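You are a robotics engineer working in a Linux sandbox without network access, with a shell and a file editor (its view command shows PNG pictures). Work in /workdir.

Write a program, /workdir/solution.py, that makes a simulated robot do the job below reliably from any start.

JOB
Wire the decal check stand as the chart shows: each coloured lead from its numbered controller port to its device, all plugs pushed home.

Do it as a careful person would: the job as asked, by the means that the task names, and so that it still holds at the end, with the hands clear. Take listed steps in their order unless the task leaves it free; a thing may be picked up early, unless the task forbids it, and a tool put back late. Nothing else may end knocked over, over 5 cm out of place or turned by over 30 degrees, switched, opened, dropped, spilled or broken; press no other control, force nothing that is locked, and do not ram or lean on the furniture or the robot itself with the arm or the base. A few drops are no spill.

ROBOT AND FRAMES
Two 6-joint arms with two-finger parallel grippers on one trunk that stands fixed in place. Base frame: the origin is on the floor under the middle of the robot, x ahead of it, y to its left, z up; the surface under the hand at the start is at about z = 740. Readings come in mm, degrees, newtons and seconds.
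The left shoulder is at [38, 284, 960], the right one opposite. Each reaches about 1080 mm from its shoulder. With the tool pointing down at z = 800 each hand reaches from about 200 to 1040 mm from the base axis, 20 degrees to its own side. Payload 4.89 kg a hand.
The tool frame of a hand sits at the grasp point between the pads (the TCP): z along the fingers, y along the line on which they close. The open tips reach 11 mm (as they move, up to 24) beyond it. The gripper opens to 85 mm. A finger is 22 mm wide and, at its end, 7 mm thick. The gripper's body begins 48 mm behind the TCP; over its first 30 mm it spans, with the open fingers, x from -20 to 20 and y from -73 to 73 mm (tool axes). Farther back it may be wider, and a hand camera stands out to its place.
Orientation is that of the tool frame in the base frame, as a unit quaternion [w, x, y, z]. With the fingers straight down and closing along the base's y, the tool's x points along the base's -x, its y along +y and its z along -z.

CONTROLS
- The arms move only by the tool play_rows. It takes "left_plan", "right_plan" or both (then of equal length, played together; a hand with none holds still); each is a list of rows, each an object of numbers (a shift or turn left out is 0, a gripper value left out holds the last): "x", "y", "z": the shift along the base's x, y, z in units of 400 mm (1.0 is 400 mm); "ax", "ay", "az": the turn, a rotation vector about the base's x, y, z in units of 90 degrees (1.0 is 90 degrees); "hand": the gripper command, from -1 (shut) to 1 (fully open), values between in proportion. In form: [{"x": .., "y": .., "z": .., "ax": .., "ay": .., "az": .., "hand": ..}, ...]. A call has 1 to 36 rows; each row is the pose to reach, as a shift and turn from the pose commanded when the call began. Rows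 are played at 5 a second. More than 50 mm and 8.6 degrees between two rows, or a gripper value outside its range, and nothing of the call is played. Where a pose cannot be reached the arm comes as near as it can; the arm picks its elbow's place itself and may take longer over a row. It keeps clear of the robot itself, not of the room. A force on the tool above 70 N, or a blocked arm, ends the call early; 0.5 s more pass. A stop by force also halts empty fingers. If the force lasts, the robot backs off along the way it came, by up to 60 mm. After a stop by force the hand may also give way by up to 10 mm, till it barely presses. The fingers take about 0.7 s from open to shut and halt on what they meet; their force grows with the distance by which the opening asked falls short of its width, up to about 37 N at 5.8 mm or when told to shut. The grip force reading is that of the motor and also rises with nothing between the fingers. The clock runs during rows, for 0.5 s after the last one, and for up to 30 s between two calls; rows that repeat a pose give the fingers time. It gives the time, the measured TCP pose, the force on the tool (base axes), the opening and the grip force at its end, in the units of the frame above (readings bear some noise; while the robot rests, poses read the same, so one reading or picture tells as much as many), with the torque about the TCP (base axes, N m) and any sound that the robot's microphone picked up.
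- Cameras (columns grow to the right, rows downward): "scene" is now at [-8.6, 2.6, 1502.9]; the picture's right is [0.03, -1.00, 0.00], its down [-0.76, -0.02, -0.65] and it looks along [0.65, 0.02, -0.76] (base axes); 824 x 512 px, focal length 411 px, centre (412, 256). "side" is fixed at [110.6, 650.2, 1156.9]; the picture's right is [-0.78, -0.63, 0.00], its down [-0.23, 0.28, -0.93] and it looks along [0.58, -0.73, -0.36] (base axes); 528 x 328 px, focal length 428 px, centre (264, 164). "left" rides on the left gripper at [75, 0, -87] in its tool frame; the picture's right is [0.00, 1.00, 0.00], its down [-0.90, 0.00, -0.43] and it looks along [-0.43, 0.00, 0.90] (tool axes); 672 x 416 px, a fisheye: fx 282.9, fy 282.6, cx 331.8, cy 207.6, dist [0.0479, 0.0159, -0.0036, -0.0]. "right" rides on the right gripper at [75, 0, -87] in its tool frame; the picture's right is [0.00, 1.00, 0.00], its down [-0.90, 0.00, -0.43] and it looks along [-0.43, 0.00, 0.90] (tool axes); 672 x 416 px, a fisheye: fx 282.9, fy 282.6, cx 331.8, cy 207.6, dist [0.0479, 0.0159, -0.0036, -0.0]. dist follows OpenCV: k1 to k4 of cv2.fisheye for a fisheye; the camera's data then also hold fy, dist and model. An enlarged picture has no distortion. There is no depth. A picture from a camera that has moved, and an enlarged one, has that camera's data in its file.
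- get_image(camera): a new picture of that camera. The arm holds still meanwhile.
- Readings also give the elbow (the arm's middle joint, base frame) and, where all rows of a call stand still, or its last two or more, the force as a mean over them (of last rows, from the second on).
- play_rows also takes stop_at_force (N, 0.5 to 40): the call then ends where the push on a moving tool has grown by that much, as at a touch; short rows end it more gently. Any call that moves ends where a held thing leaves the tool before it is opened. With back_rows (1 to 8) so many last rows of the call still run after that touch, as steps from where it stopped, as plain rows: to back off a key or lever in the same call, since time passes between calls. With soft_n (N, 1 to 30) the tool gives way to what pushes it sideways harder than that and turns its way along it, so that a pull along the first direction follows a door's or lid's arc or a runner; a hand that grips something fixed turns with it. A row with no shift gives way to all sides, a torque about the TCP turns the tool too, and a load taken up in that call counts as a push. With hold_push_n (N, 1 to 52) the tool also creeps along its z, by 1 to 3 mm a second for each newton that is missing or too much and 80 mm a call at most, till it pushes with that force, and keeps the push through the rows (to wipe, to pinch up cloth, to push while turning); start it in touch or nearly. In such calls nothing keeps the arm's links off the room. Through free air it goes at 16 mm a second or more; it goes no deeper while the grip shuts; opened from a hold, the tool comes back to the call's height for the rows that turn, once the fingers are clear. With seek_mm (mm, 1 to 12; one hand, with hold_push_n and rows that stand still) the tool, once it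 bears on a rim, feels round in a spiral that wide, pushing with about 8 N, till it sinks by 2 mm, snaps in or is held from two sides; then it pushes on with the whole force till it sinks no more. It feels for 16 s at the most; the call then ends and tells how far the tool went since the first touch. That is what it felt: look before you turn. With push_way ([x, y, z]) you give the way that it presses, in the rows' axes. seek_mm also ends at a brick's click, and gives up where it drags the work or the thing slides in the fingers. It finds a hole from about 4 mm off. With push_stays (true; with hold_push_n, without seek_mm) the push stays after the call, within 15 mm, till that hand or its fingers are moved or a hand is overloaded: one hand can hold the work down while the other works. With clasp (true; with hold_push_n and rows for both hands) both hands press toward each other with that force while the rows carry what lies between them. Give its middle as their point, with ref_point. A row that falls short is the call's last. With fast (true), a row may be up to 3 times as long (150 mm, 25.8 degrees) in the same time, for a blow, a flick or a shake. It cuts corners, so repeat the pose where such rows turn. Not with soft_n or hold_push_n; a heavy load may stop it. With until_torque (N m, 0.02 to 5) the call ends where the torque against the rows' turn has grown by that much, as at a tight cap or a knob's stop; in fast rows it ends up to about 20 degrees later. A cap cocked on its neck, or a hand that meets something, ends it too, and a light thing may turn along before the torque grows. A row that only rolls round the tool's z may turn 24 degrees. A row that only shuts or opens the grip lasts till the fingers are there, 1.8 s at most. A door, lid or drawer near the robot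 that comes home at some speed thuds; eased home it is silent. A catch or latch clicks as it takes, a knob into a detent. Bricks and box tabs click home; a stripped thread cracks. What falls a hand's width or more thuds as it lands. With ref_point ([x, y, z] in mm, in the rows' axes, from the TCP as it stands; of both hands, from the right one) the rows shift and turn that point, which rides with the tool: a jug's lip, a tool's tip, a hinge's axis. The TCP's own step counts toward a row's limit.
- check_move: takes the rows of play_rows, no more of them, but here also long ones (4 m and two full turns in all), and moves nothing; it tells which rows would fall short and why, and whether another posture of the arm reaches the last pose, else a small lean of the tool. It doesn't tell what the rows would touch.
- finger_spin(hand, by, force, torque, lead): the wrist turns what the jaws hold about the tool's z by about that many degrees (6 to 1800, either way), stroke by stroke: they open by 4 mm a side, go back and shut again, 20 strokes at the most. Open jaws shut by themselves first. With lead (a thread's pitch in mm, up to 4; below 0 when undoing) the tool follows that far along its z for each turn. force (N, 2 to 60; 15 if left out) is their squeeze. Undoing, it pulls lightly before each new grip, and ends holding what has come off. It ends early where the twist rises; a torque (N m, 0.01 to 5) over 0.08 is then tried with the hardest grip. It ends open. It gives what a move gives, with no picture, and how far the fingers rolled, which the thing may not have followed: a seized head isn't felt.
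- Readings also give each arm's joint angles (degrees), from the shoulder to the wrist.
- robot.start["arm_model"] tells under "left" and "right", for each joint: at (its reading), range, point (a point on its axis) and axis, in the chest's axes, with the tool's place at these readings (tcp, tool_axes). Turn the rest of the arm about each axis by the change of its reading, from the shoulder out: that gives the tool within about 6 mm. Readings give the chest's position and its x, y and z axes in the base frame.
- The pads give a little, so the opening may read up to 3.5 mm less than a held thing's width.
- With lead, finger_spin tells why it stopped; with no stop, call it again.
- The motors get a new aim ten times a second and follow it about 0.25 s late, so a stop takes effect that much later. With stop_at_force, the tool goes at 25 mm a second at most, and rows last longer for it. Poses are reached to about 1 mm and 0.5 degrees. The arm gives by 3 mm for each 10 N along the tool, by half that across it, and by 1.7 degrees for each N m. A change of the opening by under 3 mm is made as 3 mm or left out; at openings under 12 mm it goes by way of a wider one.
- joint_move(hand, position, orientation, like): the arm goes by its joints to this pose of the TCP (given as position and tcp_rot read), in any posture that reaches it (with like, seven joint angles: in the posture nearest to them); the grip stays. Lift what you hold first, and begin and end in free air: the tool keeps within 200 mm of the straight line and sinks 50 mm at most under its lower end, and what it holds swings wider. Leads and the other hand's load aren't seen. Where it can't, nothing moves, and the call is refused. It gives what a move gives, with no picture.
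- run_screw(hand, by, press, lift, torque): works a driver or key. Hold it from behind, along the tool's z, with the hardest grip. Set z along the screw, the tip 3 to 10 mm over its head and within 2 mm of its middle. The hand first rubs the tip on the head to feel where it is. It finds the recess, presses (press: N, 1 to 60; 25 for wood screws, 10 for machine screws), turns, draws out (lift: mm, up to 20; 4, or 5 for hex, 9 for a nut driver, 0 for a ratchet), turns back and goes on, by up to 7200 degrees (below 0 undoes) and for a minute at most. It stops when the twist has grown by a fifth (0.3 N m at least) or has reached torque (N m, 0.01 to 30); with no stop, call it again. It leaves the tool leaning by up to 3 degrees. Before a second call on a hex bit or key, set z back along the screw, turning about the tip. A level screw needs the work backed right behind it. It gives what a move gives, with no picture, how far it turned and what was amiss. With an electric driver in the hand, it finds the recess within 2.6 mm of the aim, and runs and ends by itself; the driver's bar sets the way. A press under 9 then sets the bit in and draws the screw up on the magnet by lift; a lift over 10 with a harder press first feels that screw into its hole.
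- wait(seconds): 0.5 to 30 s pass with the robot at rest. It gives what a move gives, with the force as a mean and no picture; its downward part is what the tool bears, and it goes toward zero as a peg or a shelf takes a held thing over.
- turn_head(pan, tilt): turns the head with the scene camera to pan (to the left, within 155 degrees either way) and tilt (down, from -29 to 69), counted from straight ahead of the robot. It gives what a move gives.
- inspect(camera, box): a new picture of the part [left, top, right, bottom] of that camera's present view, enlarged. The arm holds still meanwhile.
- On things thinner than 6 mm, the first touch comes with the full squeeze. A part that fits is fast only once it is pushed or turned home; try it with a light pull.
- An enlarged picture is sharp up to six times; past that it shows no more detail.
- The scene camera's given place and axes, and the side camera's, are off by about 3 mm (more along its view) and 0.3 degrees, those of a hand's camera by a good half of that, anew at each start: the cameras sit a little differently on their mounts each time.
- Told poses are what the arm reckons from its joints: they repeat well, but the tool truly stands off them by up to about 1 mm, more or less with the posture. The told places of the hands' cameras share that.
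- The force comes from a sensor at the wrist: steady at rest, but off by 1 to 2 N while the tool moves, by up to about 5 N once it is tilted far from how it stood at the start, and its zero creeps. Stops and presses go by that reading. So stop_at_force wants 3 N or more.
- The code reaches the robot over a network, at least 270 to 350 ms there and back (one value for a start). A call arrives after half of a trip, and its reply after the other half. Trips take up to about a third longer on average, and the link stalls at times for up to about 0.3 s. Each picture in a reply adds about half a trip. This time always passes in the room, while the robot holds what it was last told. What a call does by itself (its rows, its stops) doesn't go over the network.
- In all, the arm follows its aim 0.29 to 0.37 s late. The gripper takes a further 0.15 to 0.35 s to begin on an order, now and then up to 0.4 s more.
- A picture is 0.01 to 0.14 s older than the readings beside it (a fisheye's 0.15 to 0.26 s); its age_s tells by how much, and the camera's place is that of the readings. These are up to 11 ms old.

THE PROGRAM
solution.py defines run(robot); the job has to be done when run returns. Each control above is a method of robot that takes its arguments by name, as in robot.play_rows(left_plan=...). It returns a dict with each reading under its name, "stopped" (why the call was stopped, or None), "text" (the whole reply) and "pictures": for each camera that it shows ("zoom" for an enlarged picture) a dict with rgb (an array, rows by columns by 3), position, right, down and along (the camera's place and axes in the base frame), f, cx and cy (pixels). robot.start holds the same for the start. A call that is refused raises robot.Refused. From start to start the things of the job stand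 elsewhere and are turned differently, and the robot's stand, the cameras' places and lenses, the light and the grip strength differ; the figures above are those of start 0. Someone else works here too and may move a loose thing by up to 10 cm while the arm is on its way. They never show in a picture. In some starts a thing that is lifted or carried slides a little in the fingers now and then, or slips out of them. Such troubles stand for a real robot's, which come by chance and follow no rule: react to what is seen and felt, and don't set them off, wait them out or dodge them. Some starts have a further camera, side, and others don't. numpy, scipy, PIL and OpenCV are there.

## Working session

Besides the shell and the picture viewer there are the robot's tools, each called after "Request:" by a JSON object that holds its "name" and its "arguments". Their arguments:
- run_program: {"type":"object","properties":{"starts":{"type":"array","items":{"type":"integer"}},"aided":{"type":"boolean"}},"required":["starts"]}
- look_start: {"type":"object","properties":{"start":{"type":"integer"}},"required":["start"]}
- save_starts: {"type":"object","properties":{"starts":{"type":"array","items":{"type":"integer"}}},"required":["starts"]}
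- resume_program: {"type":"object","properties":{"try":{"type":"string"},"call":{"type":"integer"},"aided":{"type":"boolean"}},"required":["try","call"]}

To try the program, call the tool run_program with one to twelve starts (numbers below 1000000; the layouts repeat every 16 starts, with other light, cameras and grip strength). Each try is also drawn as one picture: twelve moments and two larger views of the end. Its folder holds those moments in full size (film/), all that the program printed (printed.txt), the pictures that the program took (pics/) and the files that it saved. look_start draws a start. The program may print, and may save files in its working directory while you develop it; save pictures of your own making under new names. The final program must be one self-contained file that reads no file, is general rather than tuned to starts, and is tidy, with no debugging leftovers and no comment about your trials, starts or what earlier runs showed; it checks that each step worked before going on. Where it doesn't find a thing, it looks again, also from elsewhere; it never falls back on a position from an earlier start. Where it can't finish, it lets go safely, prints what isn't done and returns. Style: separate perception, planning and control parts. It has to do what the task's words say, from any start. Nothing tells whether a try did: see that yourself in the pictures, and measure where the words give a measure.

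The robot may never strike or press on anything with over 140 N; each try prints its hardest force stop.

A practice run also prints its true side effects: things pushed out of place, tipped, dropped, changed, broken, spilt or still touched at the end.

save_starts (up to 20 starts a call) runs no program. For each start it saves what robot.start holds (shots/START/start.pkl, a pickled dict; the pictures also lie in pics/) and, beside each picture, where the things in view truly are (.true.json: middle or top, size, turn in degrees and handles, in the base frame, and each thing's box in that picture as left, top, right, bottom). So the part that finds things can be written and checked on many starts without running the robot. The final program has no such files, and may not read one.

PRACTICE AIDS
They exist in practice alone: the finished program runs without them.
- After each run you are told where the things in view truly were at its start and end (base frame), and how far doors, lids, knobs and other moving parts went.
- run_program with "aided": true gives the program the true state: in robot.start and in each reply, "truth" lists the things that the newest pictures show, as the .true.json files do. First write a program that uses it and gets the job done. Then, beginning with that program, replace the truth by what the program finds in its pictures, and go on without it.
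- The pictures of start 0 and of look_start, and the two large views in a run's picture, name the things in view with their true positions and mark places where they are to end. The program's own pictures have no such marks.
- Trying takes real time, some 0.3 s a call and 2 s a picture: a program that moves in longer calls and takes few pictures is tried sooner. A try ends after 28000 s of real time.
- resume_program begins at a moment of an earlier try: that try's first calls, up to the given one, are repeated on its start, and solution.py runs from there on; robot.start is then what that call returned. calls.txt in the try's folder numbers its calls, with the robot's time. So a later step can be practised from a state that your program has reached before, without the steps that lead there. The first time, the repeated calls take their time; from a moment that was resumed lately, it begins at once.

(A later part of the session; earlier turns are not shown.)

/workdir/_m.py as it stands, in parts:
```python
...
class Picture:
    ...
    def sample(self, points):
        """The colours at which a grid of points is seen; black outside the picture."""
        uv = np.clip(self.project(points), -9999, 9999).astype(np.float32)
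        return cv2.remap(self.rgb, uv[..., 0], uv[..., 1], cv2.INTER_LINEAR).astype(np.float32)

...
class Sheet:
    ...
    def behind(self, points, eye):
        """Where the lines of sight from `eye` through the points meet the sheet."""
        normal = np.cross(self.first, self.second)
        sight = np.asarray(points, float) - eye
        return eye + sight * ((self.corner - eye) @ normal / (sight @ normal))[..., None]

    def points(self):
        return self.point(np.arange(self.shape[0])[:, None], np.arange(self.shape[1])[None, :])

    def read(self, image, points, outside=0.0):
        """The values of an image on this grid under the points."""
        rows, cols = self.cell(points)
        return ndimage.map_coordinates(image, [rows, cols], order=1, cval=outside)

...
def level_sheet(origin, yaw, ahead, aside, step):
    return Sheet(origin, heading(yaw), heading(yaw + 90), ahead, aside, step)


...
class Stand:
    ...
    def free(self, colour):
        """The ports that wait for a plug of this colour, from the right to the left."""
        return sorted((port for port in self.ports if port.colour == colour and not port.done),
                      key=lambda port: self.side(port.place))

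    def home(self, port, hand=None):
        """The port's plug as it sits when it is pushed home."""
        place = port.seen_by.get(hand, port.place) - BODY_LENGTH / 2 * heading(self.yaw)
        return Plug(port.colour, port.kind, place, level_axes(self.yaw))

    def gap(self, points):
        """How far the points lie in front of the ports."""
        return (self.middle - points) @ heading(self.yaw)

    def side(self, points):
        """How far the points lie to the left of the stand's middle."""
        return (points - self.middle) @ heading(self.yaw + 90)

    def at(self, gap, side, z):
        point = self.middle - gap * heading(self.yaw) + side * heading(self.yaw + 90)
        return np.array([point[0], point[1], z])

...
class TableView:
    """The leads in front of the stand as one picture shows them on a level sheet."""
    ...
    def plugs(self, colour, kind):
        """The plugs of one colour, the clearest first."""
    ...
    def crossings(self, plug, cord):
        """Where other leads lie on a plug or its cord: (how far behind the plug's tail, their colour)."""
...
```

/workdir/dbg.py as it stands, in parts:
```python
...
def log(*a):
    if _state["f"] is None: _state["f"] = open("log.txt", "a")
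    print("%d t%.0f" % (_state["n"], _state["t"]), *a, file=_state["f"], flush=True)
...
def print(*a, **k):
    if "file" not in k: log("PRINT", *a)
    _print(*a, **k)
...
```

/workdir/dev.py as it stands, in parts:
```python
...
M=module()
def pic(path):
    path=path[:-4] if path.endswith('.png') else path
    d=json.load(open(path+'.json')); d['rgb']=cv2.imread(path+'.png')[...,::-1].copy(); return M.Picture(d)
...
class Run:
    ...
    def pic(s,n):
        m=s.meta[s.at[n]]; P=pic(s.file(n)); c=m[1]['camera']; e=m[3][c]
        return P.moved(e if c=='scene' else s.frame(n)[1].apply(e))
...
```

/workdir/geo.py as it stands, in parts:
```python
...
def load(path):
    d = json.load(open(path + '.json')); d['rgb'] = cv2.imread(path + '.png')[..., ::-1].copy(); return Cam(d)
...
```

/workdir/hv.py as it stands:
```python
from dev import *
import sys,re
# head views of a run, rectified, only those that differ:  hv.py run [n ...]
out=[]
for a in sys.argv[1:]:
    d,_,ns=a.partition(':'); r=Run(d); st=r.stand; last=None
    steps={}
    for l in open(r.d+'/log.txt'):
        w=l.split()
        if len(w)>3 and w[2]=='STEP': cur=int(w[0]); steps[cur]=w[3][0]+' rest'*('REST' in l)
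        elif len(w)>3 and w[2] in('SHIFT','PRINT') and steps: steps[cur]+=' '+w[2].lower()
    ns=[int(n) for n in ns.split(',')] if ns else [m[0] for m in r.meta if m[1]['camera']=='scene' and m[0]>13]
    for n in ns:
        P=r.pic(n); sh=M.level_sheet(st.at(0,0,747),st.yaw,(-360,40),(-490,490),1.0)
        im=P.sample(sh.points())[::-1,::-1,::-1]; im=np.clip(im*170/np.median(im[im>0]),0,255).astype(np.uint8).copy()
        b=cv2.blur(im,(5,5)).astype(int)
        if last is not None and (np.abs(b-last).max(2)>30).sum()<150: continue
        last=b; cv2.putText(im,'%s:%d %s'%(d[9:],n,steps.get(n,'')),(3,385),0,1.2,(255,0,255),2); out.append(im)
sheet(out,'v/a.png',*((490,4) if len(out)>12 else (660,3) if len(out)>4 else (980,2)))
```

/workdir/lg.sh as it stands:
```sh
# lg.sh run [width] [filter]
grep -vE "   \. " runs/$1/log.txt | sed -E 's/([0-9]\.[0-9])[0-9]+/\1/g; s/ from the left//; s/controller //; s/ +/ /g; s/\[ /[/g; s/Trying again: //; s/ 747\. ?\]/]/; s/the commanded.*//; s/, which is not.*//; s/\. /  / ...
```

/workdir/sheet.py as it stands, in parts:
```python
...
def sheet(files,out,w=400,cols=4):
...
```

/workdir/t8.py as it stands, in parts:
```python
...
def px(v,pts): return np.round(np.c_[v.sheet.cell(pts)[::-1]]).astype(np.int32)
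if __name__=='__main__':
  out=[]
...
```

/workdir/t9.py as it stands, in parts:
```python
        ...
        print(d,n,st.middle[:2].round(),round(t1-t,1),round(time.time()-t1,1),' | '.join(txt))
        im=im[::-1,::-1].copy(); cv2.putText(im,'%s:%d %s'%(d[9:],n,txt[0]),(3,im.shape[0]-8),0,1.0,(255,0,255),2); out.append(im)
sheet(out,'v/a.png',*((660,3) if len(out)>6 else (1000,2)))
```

View /workdir/v/a.png

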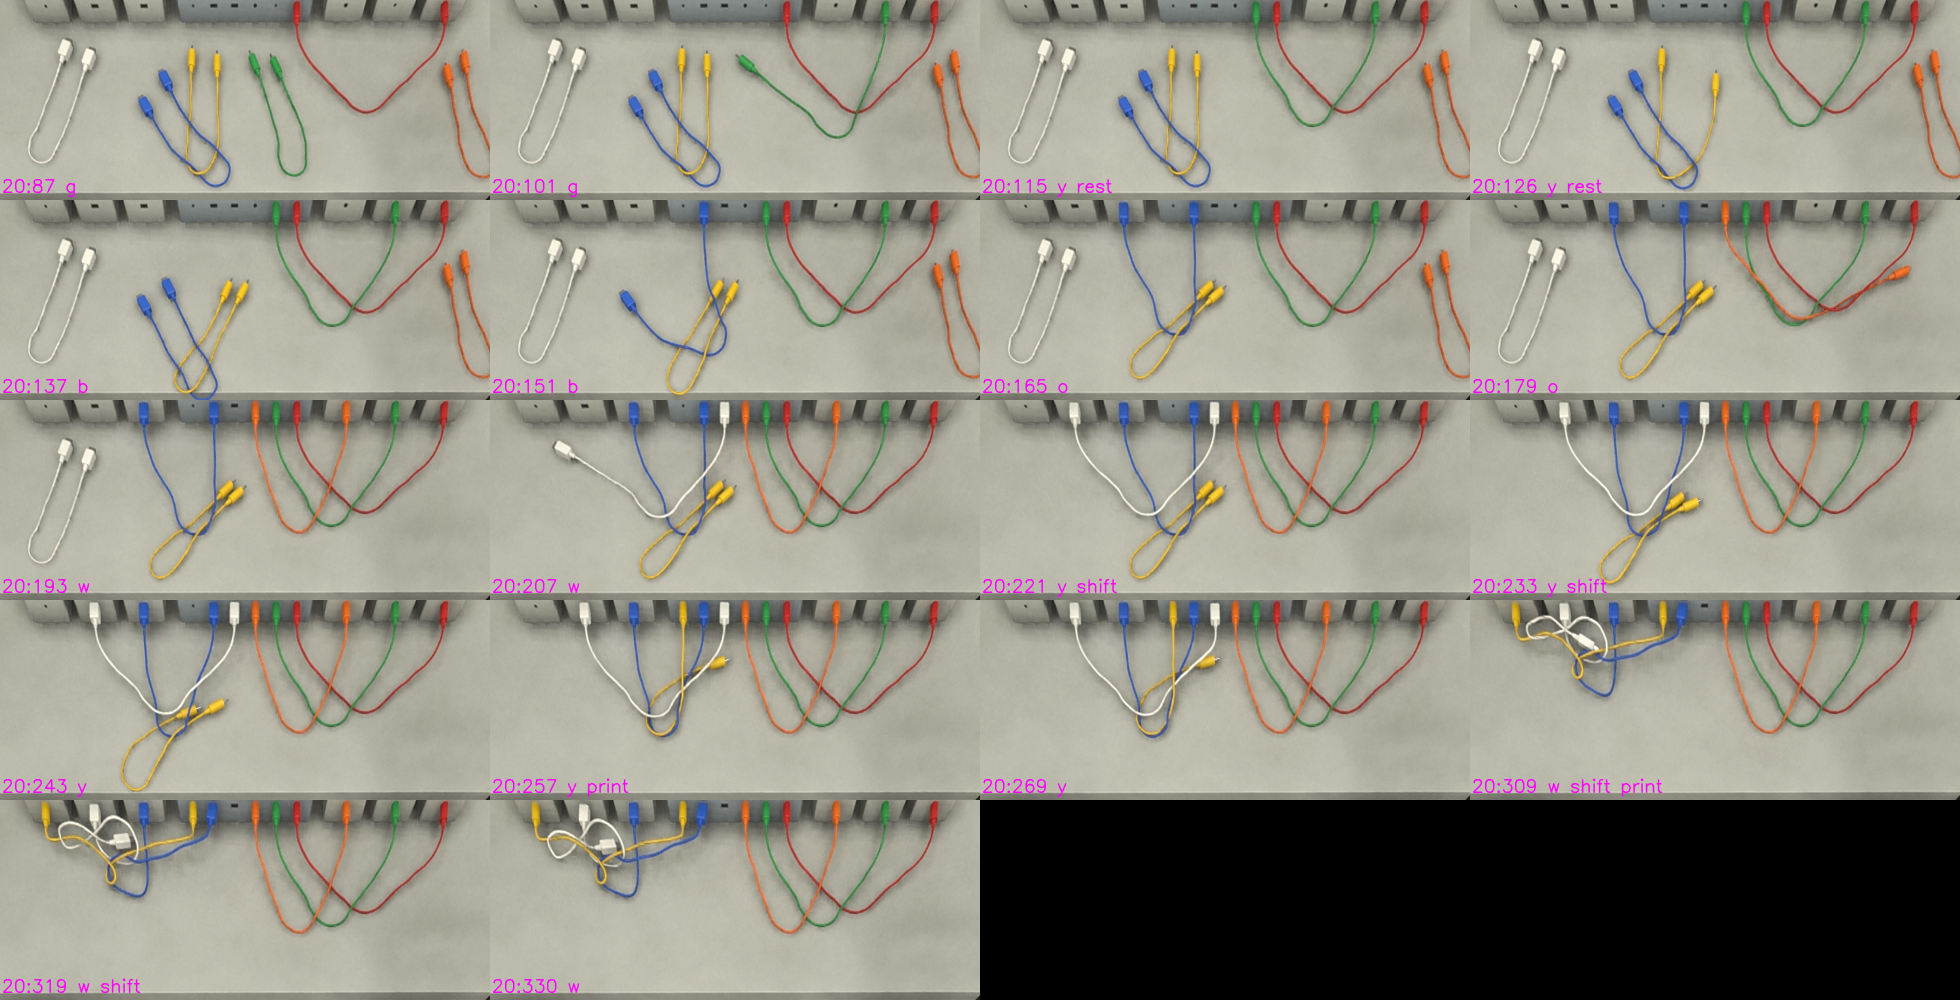

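```bash
cd /workdir && awk '$1>=250 && $1<=263' runs/013_start45/log.txt | sed -E 's/array//g; s/ +/ /g' | cut -c1-260; echo; awk '$1>=455 && $1<=462' runs/013_start20/log.txt | sed -E 's/array//g; s/ +/ /g' | cut -c1-200; echo; awk '$1>=271 && $1<=284' runs/013_start20/log.txt | sed -E 's/array//g; s/ +/ /g' | cut -c1-160
```

```text
250 t806 . 7 ([723.5, -542.5, 800.8], [0.0, -0.2, 1.4], 24.6)
251 t809 . 11 ([722.8, -542.6, 765.0], [0.1, 0.0, 1.6], 24.6)
251 t809 down [0. 0. 0.]
252 t811 . 4 ([722.9, -542.5, 765.3], [0.7, 0.3, 1.9], 13.7)
252 t811 width 13.7
253 t824 . 18 ([798.8, -366.0, 787.7], [-0.5, 0.1, 1.0], 13.7)
254 t824 held [ 8.7 0.5 -0.5] 0.2 -2.0
255 t827 . 4 ([812.0, -366.9, 787.1], [-0.5, 0.1, 0.5], 13.7)
256 t834 . 10 ([824.2, -366.3, 788.9], [-1.8, 0.1, 1.1], 13.7) the right tool went since the first touch: [7.0, -0.1, 2.3] stopped in row 10 (right hand): it sank and bears again, or is held from two sides; the commanded pose is now the measured one
257 t834 held [-0.5 0.3 0. ] 0.18 4.0
257 t834 push False -0.8 -8
258 t838 . 4 ([824.2, -366.2, 789.1], [-0.5, 0.2, 1.2], 23.8)
259 t840 . 5 ([824.0, -366.0, 807.3], [-4.0, 0.2, 6.4], 23.8) stopped in row 3 (right hand): the force on the tool changed by as much as was asked; the commanded pose now lies on the row's line, as far along as t
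259 t840 caught [-4. 0.2 6.4]
260 t841 . 2 ([816.6, -366.4, 803.2], [0.1, 0.1, 1.0], 23.8)
261 t844 . 4 ([816.6, -366.4, 803.2], [0.2, 0.0, 1.0], 33.5)
262 t846 . 4 ([817.2, -366.5, 832.6], [0.0, -0.2, 0.1], 33.5)
263 t848 . 6 ([792.8, -556.9, 878.0], [-0.2, 0.5, 1.1], 85.0)

455 t1306 close [-11.2 -1.8 0. ] 15 0.54
455 t1306 grasp True 0.92
456 t1309 . 7 ([795.4, 287.2, 804.9], [0.3, -0.5, 0.8], 30.4)
457 t1312 . 11 ([795.4, 287.5, 768.6], [0.2, 0.5, 1.0], 30.4)
457 t1312 down [0. 0. 0.]
458 t1314 . 4 ([795.4, 287.6, 768.8], [-3.9, 0.9, -0.1], 17.7) stopped in row 2 (left hand): the held thing left the tool; the commanded pose is now the measured one
458 t1314 width 17.7
459 t1318 . 14 ([808.9, 279.6, 824.6], [1.1, 2.6, -1.3], 18.1) stopped in row 8 (left hand): the force on the tool changed by as much as was asked; the commanded pose now lies on the row's line, as fa
460 t1318 . 7 ([806.3, 279.4, 823.5], [0.9, 2.7, -0.2], 19.2) stops so far: 1, the hardest at 70 N stopped in row 1 (left hand): the force on the tool passed its limit at 70 N (the readings are from a
460 t1318 PRINT Trying again: stopped in row 1 (left hand): the force on the tool passed its limit at 70 N (the readings are from after the stop); the commanded pose is now the measured one.
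461 t1320 . 4 ([806.6, 278.9, 824.7], [0.0, 0.0, 1.2], 29.3) stops so far: 1, the hardest at 70 N
462 t1327 . 12 ([806.2, 278.9, 974.8], [0.1, -0.2, 0.8], 29.3) stops so far: 1, the hardest at 70 N

271 t839 close [ 1.1 -0.7 0. ] -3 0.68
271 t839 grasp True 0.79
272 t843 . 7 ([800.0, 20.3, 804.3], [0.1, 0.0, 1.0], 26.4)
273 t846 . 11 ([800.0, 20.0, 769.0], [-0.1, -0.1, 1.3], 26.4)
273 t846 down [0. 0. 0.]
274 t849 . 4 ([799.9, 20.0, 769.0], [-0.7, 0.7, 1.1], 14.1)
274 t849 width 14.1
275 t868 . 24 ([843.3, 364.1, 791.2], [-0.4, -1.1, 0.7], 14.1) heard: pop
276 t868 held [-1.5 0.3 0.1] 0.21 1.0
277 t870 . 2 ([846.7, 364.4, 790.7], [-0.5, -0.6, 0.8], 14.1)
278 t876 . 10 ([866.5, 364.6, 792.4], [-1.6, -0.2, 0.9], 14.1) the left tool went since the first touch: [11.4, -0.2, 1.9] heard: snap stopped in row 10 (left h
279 t876 held [-0.2 -0.3 0. ] 0.21 1.0
279 t876 push True 1.5 -5
280 t878 . 4 ([866.5, 364.6, 792.4], [-0.3, 0.0, 0.6], 24.9)
281 t882 . 5 ([866.8, 364.3, 836.8], [-0.1, -0.8, 0.1], 24.9)
282 t885 . 14 ([519.9, 559.8, 1119.3], [0.3, -0.1, 0.5], 24.9)
283 t889 . 13 ([843.0, -403.7, 880.7], [0.4, -0.3, 1.4], 85.1)
284 t889 check red device 6 from the left 0.75 -0.0
```

```bash
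cd /workdir && grep -c "heard:.*pop" runs/01[123]*/log.txt | grep -v ":0"; grep -h "heard" runs/01[123]*/log.txt | sed -E 's/.*heard: ([a-z, ]*).*/\1/' | cut -c1-12 | sort | uniq -c; grep "pop" runs/013_start69/log.txt runs/013_start53/log.txt | sed -E 's/array//g; s/ +/ /g' | cut -c1-150; bash lg.sh 013_start53 200 | sed -n 12,28p;  python3 hv.py 013_start53:$(grep STEP runs/013_start53/log.txt | head -30 | tail -16| cut -d' ' -f1 | paste -sd,)
```

```text
runs/012_start101/log.txt:1
runs/013_start20/log.txt:4
runs/013_start53/log.txt:3
runs/013_start69/log.txt:1
      6 pop
      2 pop stopped 
      1 pop stops so
     17 snap
    415 snap stopped
      1 snap stops s
runs/013_start69/log.txt:184 t578 . 15 ([848.5, -10.7, 791.2], [-0.1, -0.3, -0.4], 18.9) heard: pop
runs/013_start53/log.txt:172 t526 . 15 ([849.7, -10.0, 790.5], [0.9, -0.3, 0.2], 18.1) heard: pop
runs/013_start53/log.txt:246 t763 . 24 ([811.4, 261.3, 825.6], [-0.3, -1.4, 0.3], 13.7) heard: pop stopped in row 18 (left hand): the force on the too
runs/013_start53/log.txt:331 t1081 . 22 ([843.8, 313.0, 787.7], [0.2, -6.9, 0.9], 14.1) heard: pop
bwy 141 yellow device 1 [731.6 -12.1] 57 0.8 REST [-0 -16 0.] -3.0|143 close 0 0.8|grasp True 0.0|width 13.7|
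bwy 152 blue device 3 [812 177.8] -36 0.7|154 close 0 0.8|grasp True 0.0|width 18.1|h 0.1 -2.0|h 0.1 1.0|push True 0.3 -4|
bwy 166 blue port 2 [783.3 136.3] -18 0.6|168 close 0 0.7|grasp True 0.7|width 18.1|h 0.1 -2.0|h 0.1 1.0|push True -0.2 -7|check blue device 3 0.0 10.5|
bwy 184 blue device 3 [849.2 77.2] -3 0.7|186 close -3 0.7|grasp True 0.0|width 18.1|h 0.1 -2.0|h 0.1 1.0|push True 0.3 -5|
wy 198 white device 2 [697.1 183.2] 3 0.5|200 close 0 0.7|grasp True 0.0|width 18.1|h 0.2 -1.0|h 0.2 -1.0|push True 0.4 -4|
wy 212 white port 3 [724.2 108.6] -51 0.4|214 close 0 0.7|grasp True 0.0|width 18.1|h 0.2 -1.0|h 0.2 1.0|push True -0.2 -4|
y 226 yellow port 1 [756.1 -79.9] 69 0.7|228 close 0 0.8|grasp True 0.0|width 13.7|h 0.1 -0.0|h 0.1 1.0|push True 0.1 -5|
y 240 yellow device 1 [734.1 -3.3] 33 0.6|242 close 0 0.7|grasp True 0.7|width 14.1|248 PRINT stopped in row 18 (left hand): the force on the tool changed by as much as was asked;|check blue device 3 
by 256 yellow device 1 [732.1 1.4] 24 0.7 REST [-24 -16 0.] -3.4|258 close 0 0.7|grasp True 0.0|width 14.1|
by 267 blue device 3 [830.5 116.6] 42 0.7|269 close 3 0.8|grasp True 0.0|width 18.1|h 0.1 8.0|h 0.1 -2.0|push True 0.2 -6|
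y 281 yellow device 1 [713.3 46.3] 36 0.5|283 close 0 0.6|grasp True 0.0|width 13.7|289 PRINT stopped in row 19 (left hand): the force on the tool changed by as much as was asked;|
y 293 yellow device 1 [721.1 53.] 12 0.5|295 close -3 0.5|grasp True 0.6|SHIFT 0 6 [9 23.3 0 ] 0.0 0.7|width 14.1|slid [0 0 0.] 14.1|
y 303 yellow device 1 [730.3 75.6] 12 0.5|305 close -3 0.5|grasp True 0.1|down [0.1 0.8 -2.2]|width 14.1|311 PRINT stopped in row 17 (left hand): the force on the tool changed by as much as was asked;
y 315 yellow device 1 [728.1 83.4] 9 0.7|317 close 0 0.6|grasp True 0.0|SHIFT 0 -12 [-0.4 -25 0 ] 0.0 2.1|width 13.7|slid [0 0 0.] 13.7|
y 325 yellow device 1 [727.2 59.2] 0 0.6|327 close 0 0.7|grasp True 0.1|width 13.7|astray [-0.6 -2.9 -0.3]|h 0.1 -0.0|h 0.1 1.0|push False -5.1 -4|h 0.1 1.0|push True 0.5 -1|check red device 6 0.8 -0.
b 377 blue device 3 [867.2 153.9] -12 0.2|379 close 3 0.3|grasp False 7.2|SHIFT 0 -12 [-74.1 11.7 0 ] 3.0 5.4|width 14.1|slid [-51.5 8.8 -1.9] 14.1|
b 388 blue device 3 [856.1 159.1] -12 0.2|390 close 0 0.3|grasp False 2.7|SHIFT 9 -55 [-89.3 11 0 ] 3.4 5.8|down [-0.2 -0.9 -3.8]|392 PRINT something lies in the fingers' way.|
```

View /workdir/v/a.png

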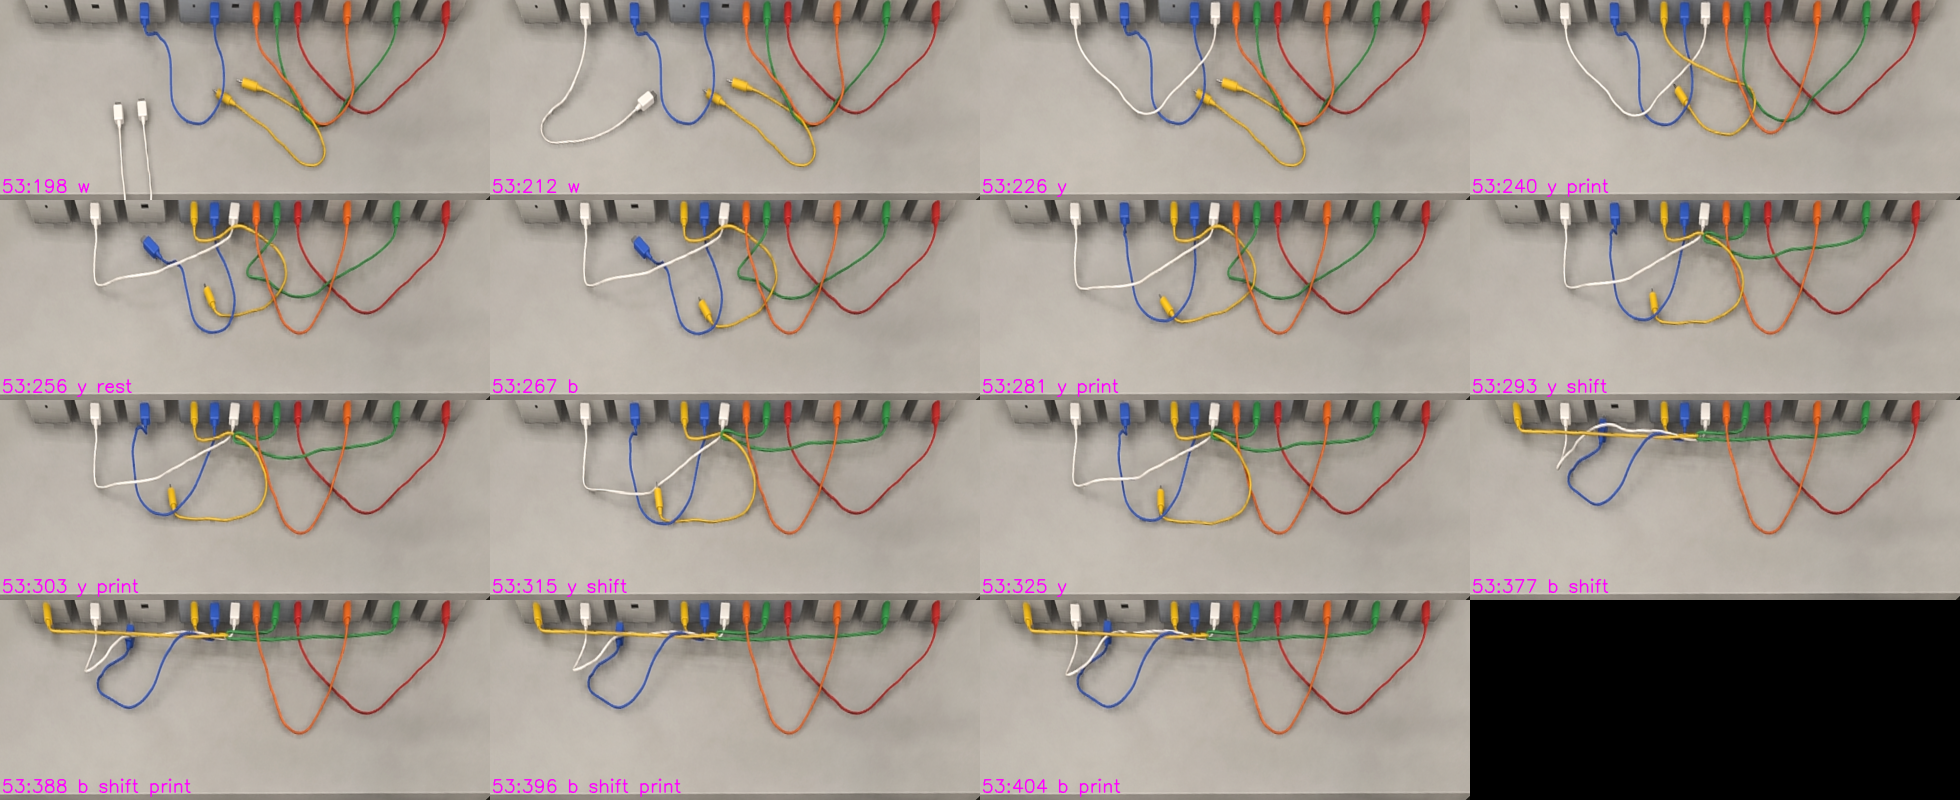

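```bash
cd /workdir && cat t9.py; cat ed.py; cat x1.py | head -40; cat > t12.py <<'E'
# states of all runs: replay the log for which ports are done, cache the views
from dev import *
import sys,re,os
M.log=lambda *a:None
def states(d):
    r=Run(d); st=r.stand; st.room=340; lines=[l.split() for l in open(r.d+'/log.txt')]
    cur=None
    for w in lines:
        if len(w)<4: continue
        name=lambda: [p for p in st.ports if p.colour==w[3] and ' '.join(w[4:]).startswith(p.name)][0]
        if w[2]=='STEP':
            cur=name(); n=int(w[0])
            if r.meta[r.at[n]][1]['camera']=='scene': yield r,n,cur,'REST' in w
        elif w[2]=='push' and (w[3]=='True' or float(w[4])>-1.2): cur.done=True
        elif w[2]=='check': name().done=float(w[-2])>0.2
def view(r,n):
    st=r.stand; P=r.pic(n); sh=M.level_sheet(st.at(0,0,M.LYING_Z),st.yaw,(-st.room-20,10),(-560,560),1.0)
    return P,M.TableView(P,sh,st)
def draw(r,n,P,marks=(),text=''):
    st=r.stand; sh=M.level_sheet(st.at(0,0,747),st.yaw,(-360,40),(-490,490),1.0)
    im=P.sample(sh.points())[::-1,::-1,::-1]; im=np.clip(im*170/np.median(im[im>0]),0,255).astype(np.uint8).copy()
    uv=lambda p:(int(490-st.side(p)),int(40+st.gap(p)))
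    for m in marks:
        m=np.array(m)
        if m.ndim==1: cv2.circle(im,uv(m),9,(255,0,255),2)
        else: cv2.polylines(im,[np.array([uv(p) for p in m])],False,(0,0,0),2); cv2.circle(im,uv(m[-1]),6,(0,0,0),-1)
    cv2.putText(im,'%s:%d %s'%(r.d[14:],n,text),(3,385),0,1.2,(255,0,255),2); return im
if __name__=='__main__':
    a=[];b=[];cnt=[0,0]
    for d in sorted(x for x in os.listdir('runs') if x[:3]==sys.argv[1]):
        seen=set()
        for r,n,port,rest in states(d):
            st=r.stand; k=len(st.free(port.colour))
            if rest or (port.colour,k) in seen: continue
            seen.add((port.colour,k)); fin=[c for c in M.COLOURS if not st.free(c)]
            if not fin: continue
            P,V=view(r,n); plugs=[p for p in V.plugs(port.colour,port.kind) if all(np.linalg.norm(V.sheet.behind(st.home(q).place,V.eye)-p.place)>20 for q in st.ports if q.done)][:k]
            cnt[k-1]+=1; marks=[]
            for p in plugs:
                cord=V.cord(p)
                if k==2:
                    pts=np.vstack([p.tip,p.place,p.place-15*p.axes[0],cord])
                    near=np.max([V.sheet.read(cv2.blur(V.likeness[c],(13,13)),pts) for c in fin],axis=0)
                    marks+=list(pts[near>0.16])
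                else:
                    marks+=[cord[min(max(int(s/4),0),len(cord)-1)] for s,c in V.crossings(p,cord) if c in fin]
            if marks: (a if k==2 else b).append(draw(r,n,P,marks,port.colour[0]))
    print(cnt,len(a),len(b)); pickle.dump((a,b),open('/tmp/t12_%s.pkl'%sys.argv[1],'wb'))
E
(python3 t12.py 012 & python3 t12.py 013; wait); python3 -c "
import pickle; from sheet import sheet
A=[pickle.load(open('/tmp/t12_%s.pkl'%k,'rb')) for k in ('012','013')]
sheet(A[0][0]+A[1][0],'v/a.png',490,4); sheet(A[0][1]+A[1][1],'v/b.png',490,4)"
```

```text
from t8 import *
from collections import Counter
M.log=lambda *a: txt.append(' '.join(str(x)[:1] for x in a[1:]))
out=[]
for a in sys.argv[1:]:
    d,ns=a.split(':'); r=Run(d); st=r.stand
    for n in map(int,ns.split(',')):
        if n==0: n=[m[0] for m in r.meta if m[1]['camera']=='scene' and m[0]>13][0]
        P,v,seated,_=stock(r,n); st.room=M.measure_room(P,st); t=time.time(); txt=[]
        v=M.TableView(P,M.level_sheet(st.at(0,0,747),st.yaw,(-st.room-20,10),(-560,560),1.0),st)
        s=M.plan_step(v,M.Record()); t1=time.time(); im=base(P,v); p=s.end.plug
        pts=v.sheet.points(); im[M.stray(st,pts)>0]=im[M.stray(st,pts)>0]*0.8
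        first=[c for c in M.COLOURS if c[0]==txt[0][0]][0]
        im[np.abs(st.off_cord(first,pts))<1]=0
        goal=s.port.place if s.rest is None else s.rest
        q=px(v,np.array([p.place,goal])); cv2.arrowedLine(im,tuple(map(int,q[0])),tuple(map(int,q[1])),(255,0,255),2)
        o=v.obstacles(s.end); g=M.plan_grasp(st,o,p)
        txt.append('%s %s c%.1f g%d %.1f'%(p.colour,'in' if s.rest is None else 'rest',s.cost,g.free,g.cost))
        if not g.free:
            u=M.plan_shift(st,o,o,s.end,0)
            q=px(v,np.array([u.grasp.pose.position,u.grasp.pose.position+u.way])); cv2.arrowedLine(im,tuple(map(int,q[0])),tuple(map(int,q[1])),(255,255,0),2); txt.append('shift %d %.1f %.1f'%(u.grasp.cord_index,u.grasp.cost,u.cost))
        print(d,n,st.middle[:2].round(),round(t1-t,1),round(time.time()-t1,1),' | '.join(txt))
        im=im[::-1,::-1].copy(); cv2.putText(im,'%s:%d %s'%(d[9:],n,txt[0]),(3,im.shape[0]-8),0,1.0,(255,0,255),2); out.append(im)
sheet(out,'v/a.png',*((660,3) if len(out)>6 else (1000,2)))
def sub(p,*pairs):
    p='/workdir/src/'+p; s=open(p).read()
    for a,b in pairs:
        if isinstance(a,tuple):
            assert s.count(a[0])==1,(p,a[0],s.count(a[0]))
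            i=s.index(a[0]); s=s[:i]+b+s[s.index(a[1],i):]
        else:
            assert s.count(a)==1,(p,a,s.count(a))
            s=s.replace(a,b)
    open(p,'w').write(s)

def mkbody(robot):
    b=Body.__new__(Body); b.robot=robot; b.readings=dict(robot.wait(seconds=0.5))
    b.aims={h:b.measured(h) for h in HANDS}; b.poses={h:Pose(np.zeros(3),0.0) for h in HANDS}
    b.camera_errors={c:np.zeros(3) for c in ("scene",*HANDS)}
    for h in HANDS: b.take_over(h)
    return b
def run(robot):
    import re
    b=mkbody(robot)
    def rows(hand,poses):
        position, rotation = b.aims[hand]
        return [dict(zip(("x","y","z","ax","ay","az"),map(float,np.r_[(p.position-position)/400,(p.rotation*rotation.inv()).as_rotvec(degrees=True)/90]))) for p in poses]
    for hand,y,z,yaw in (("right",-420,765,0),("right",-420,765,60),("right",-420,765,-60),("right",-420,856,0),("right",-420,940,0),("right",-250,765,0),("right",-250,856,0),("right",-100,765,0),("right",0,765,0),("right",100,765,0),("right",-550,765,0)):
        xs=np.arange(500,199,-20)
        r=robot.check_move(**{hand+"_plan":rows(hand,[Pose(np.array([x,y,z],float),yaw) for x in xs])})
        t=[l for l in r["text"].split("\n") if "row" in l]
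        m=re.search(r"row (\d+)",t[0]) if t else None
        _print(hand,y,z,yaw,xs[int(m.group(1))-1] if m else None,(t or [""])[0][:170])
[60, 60] 9 4
[60, 60] 13 8
```

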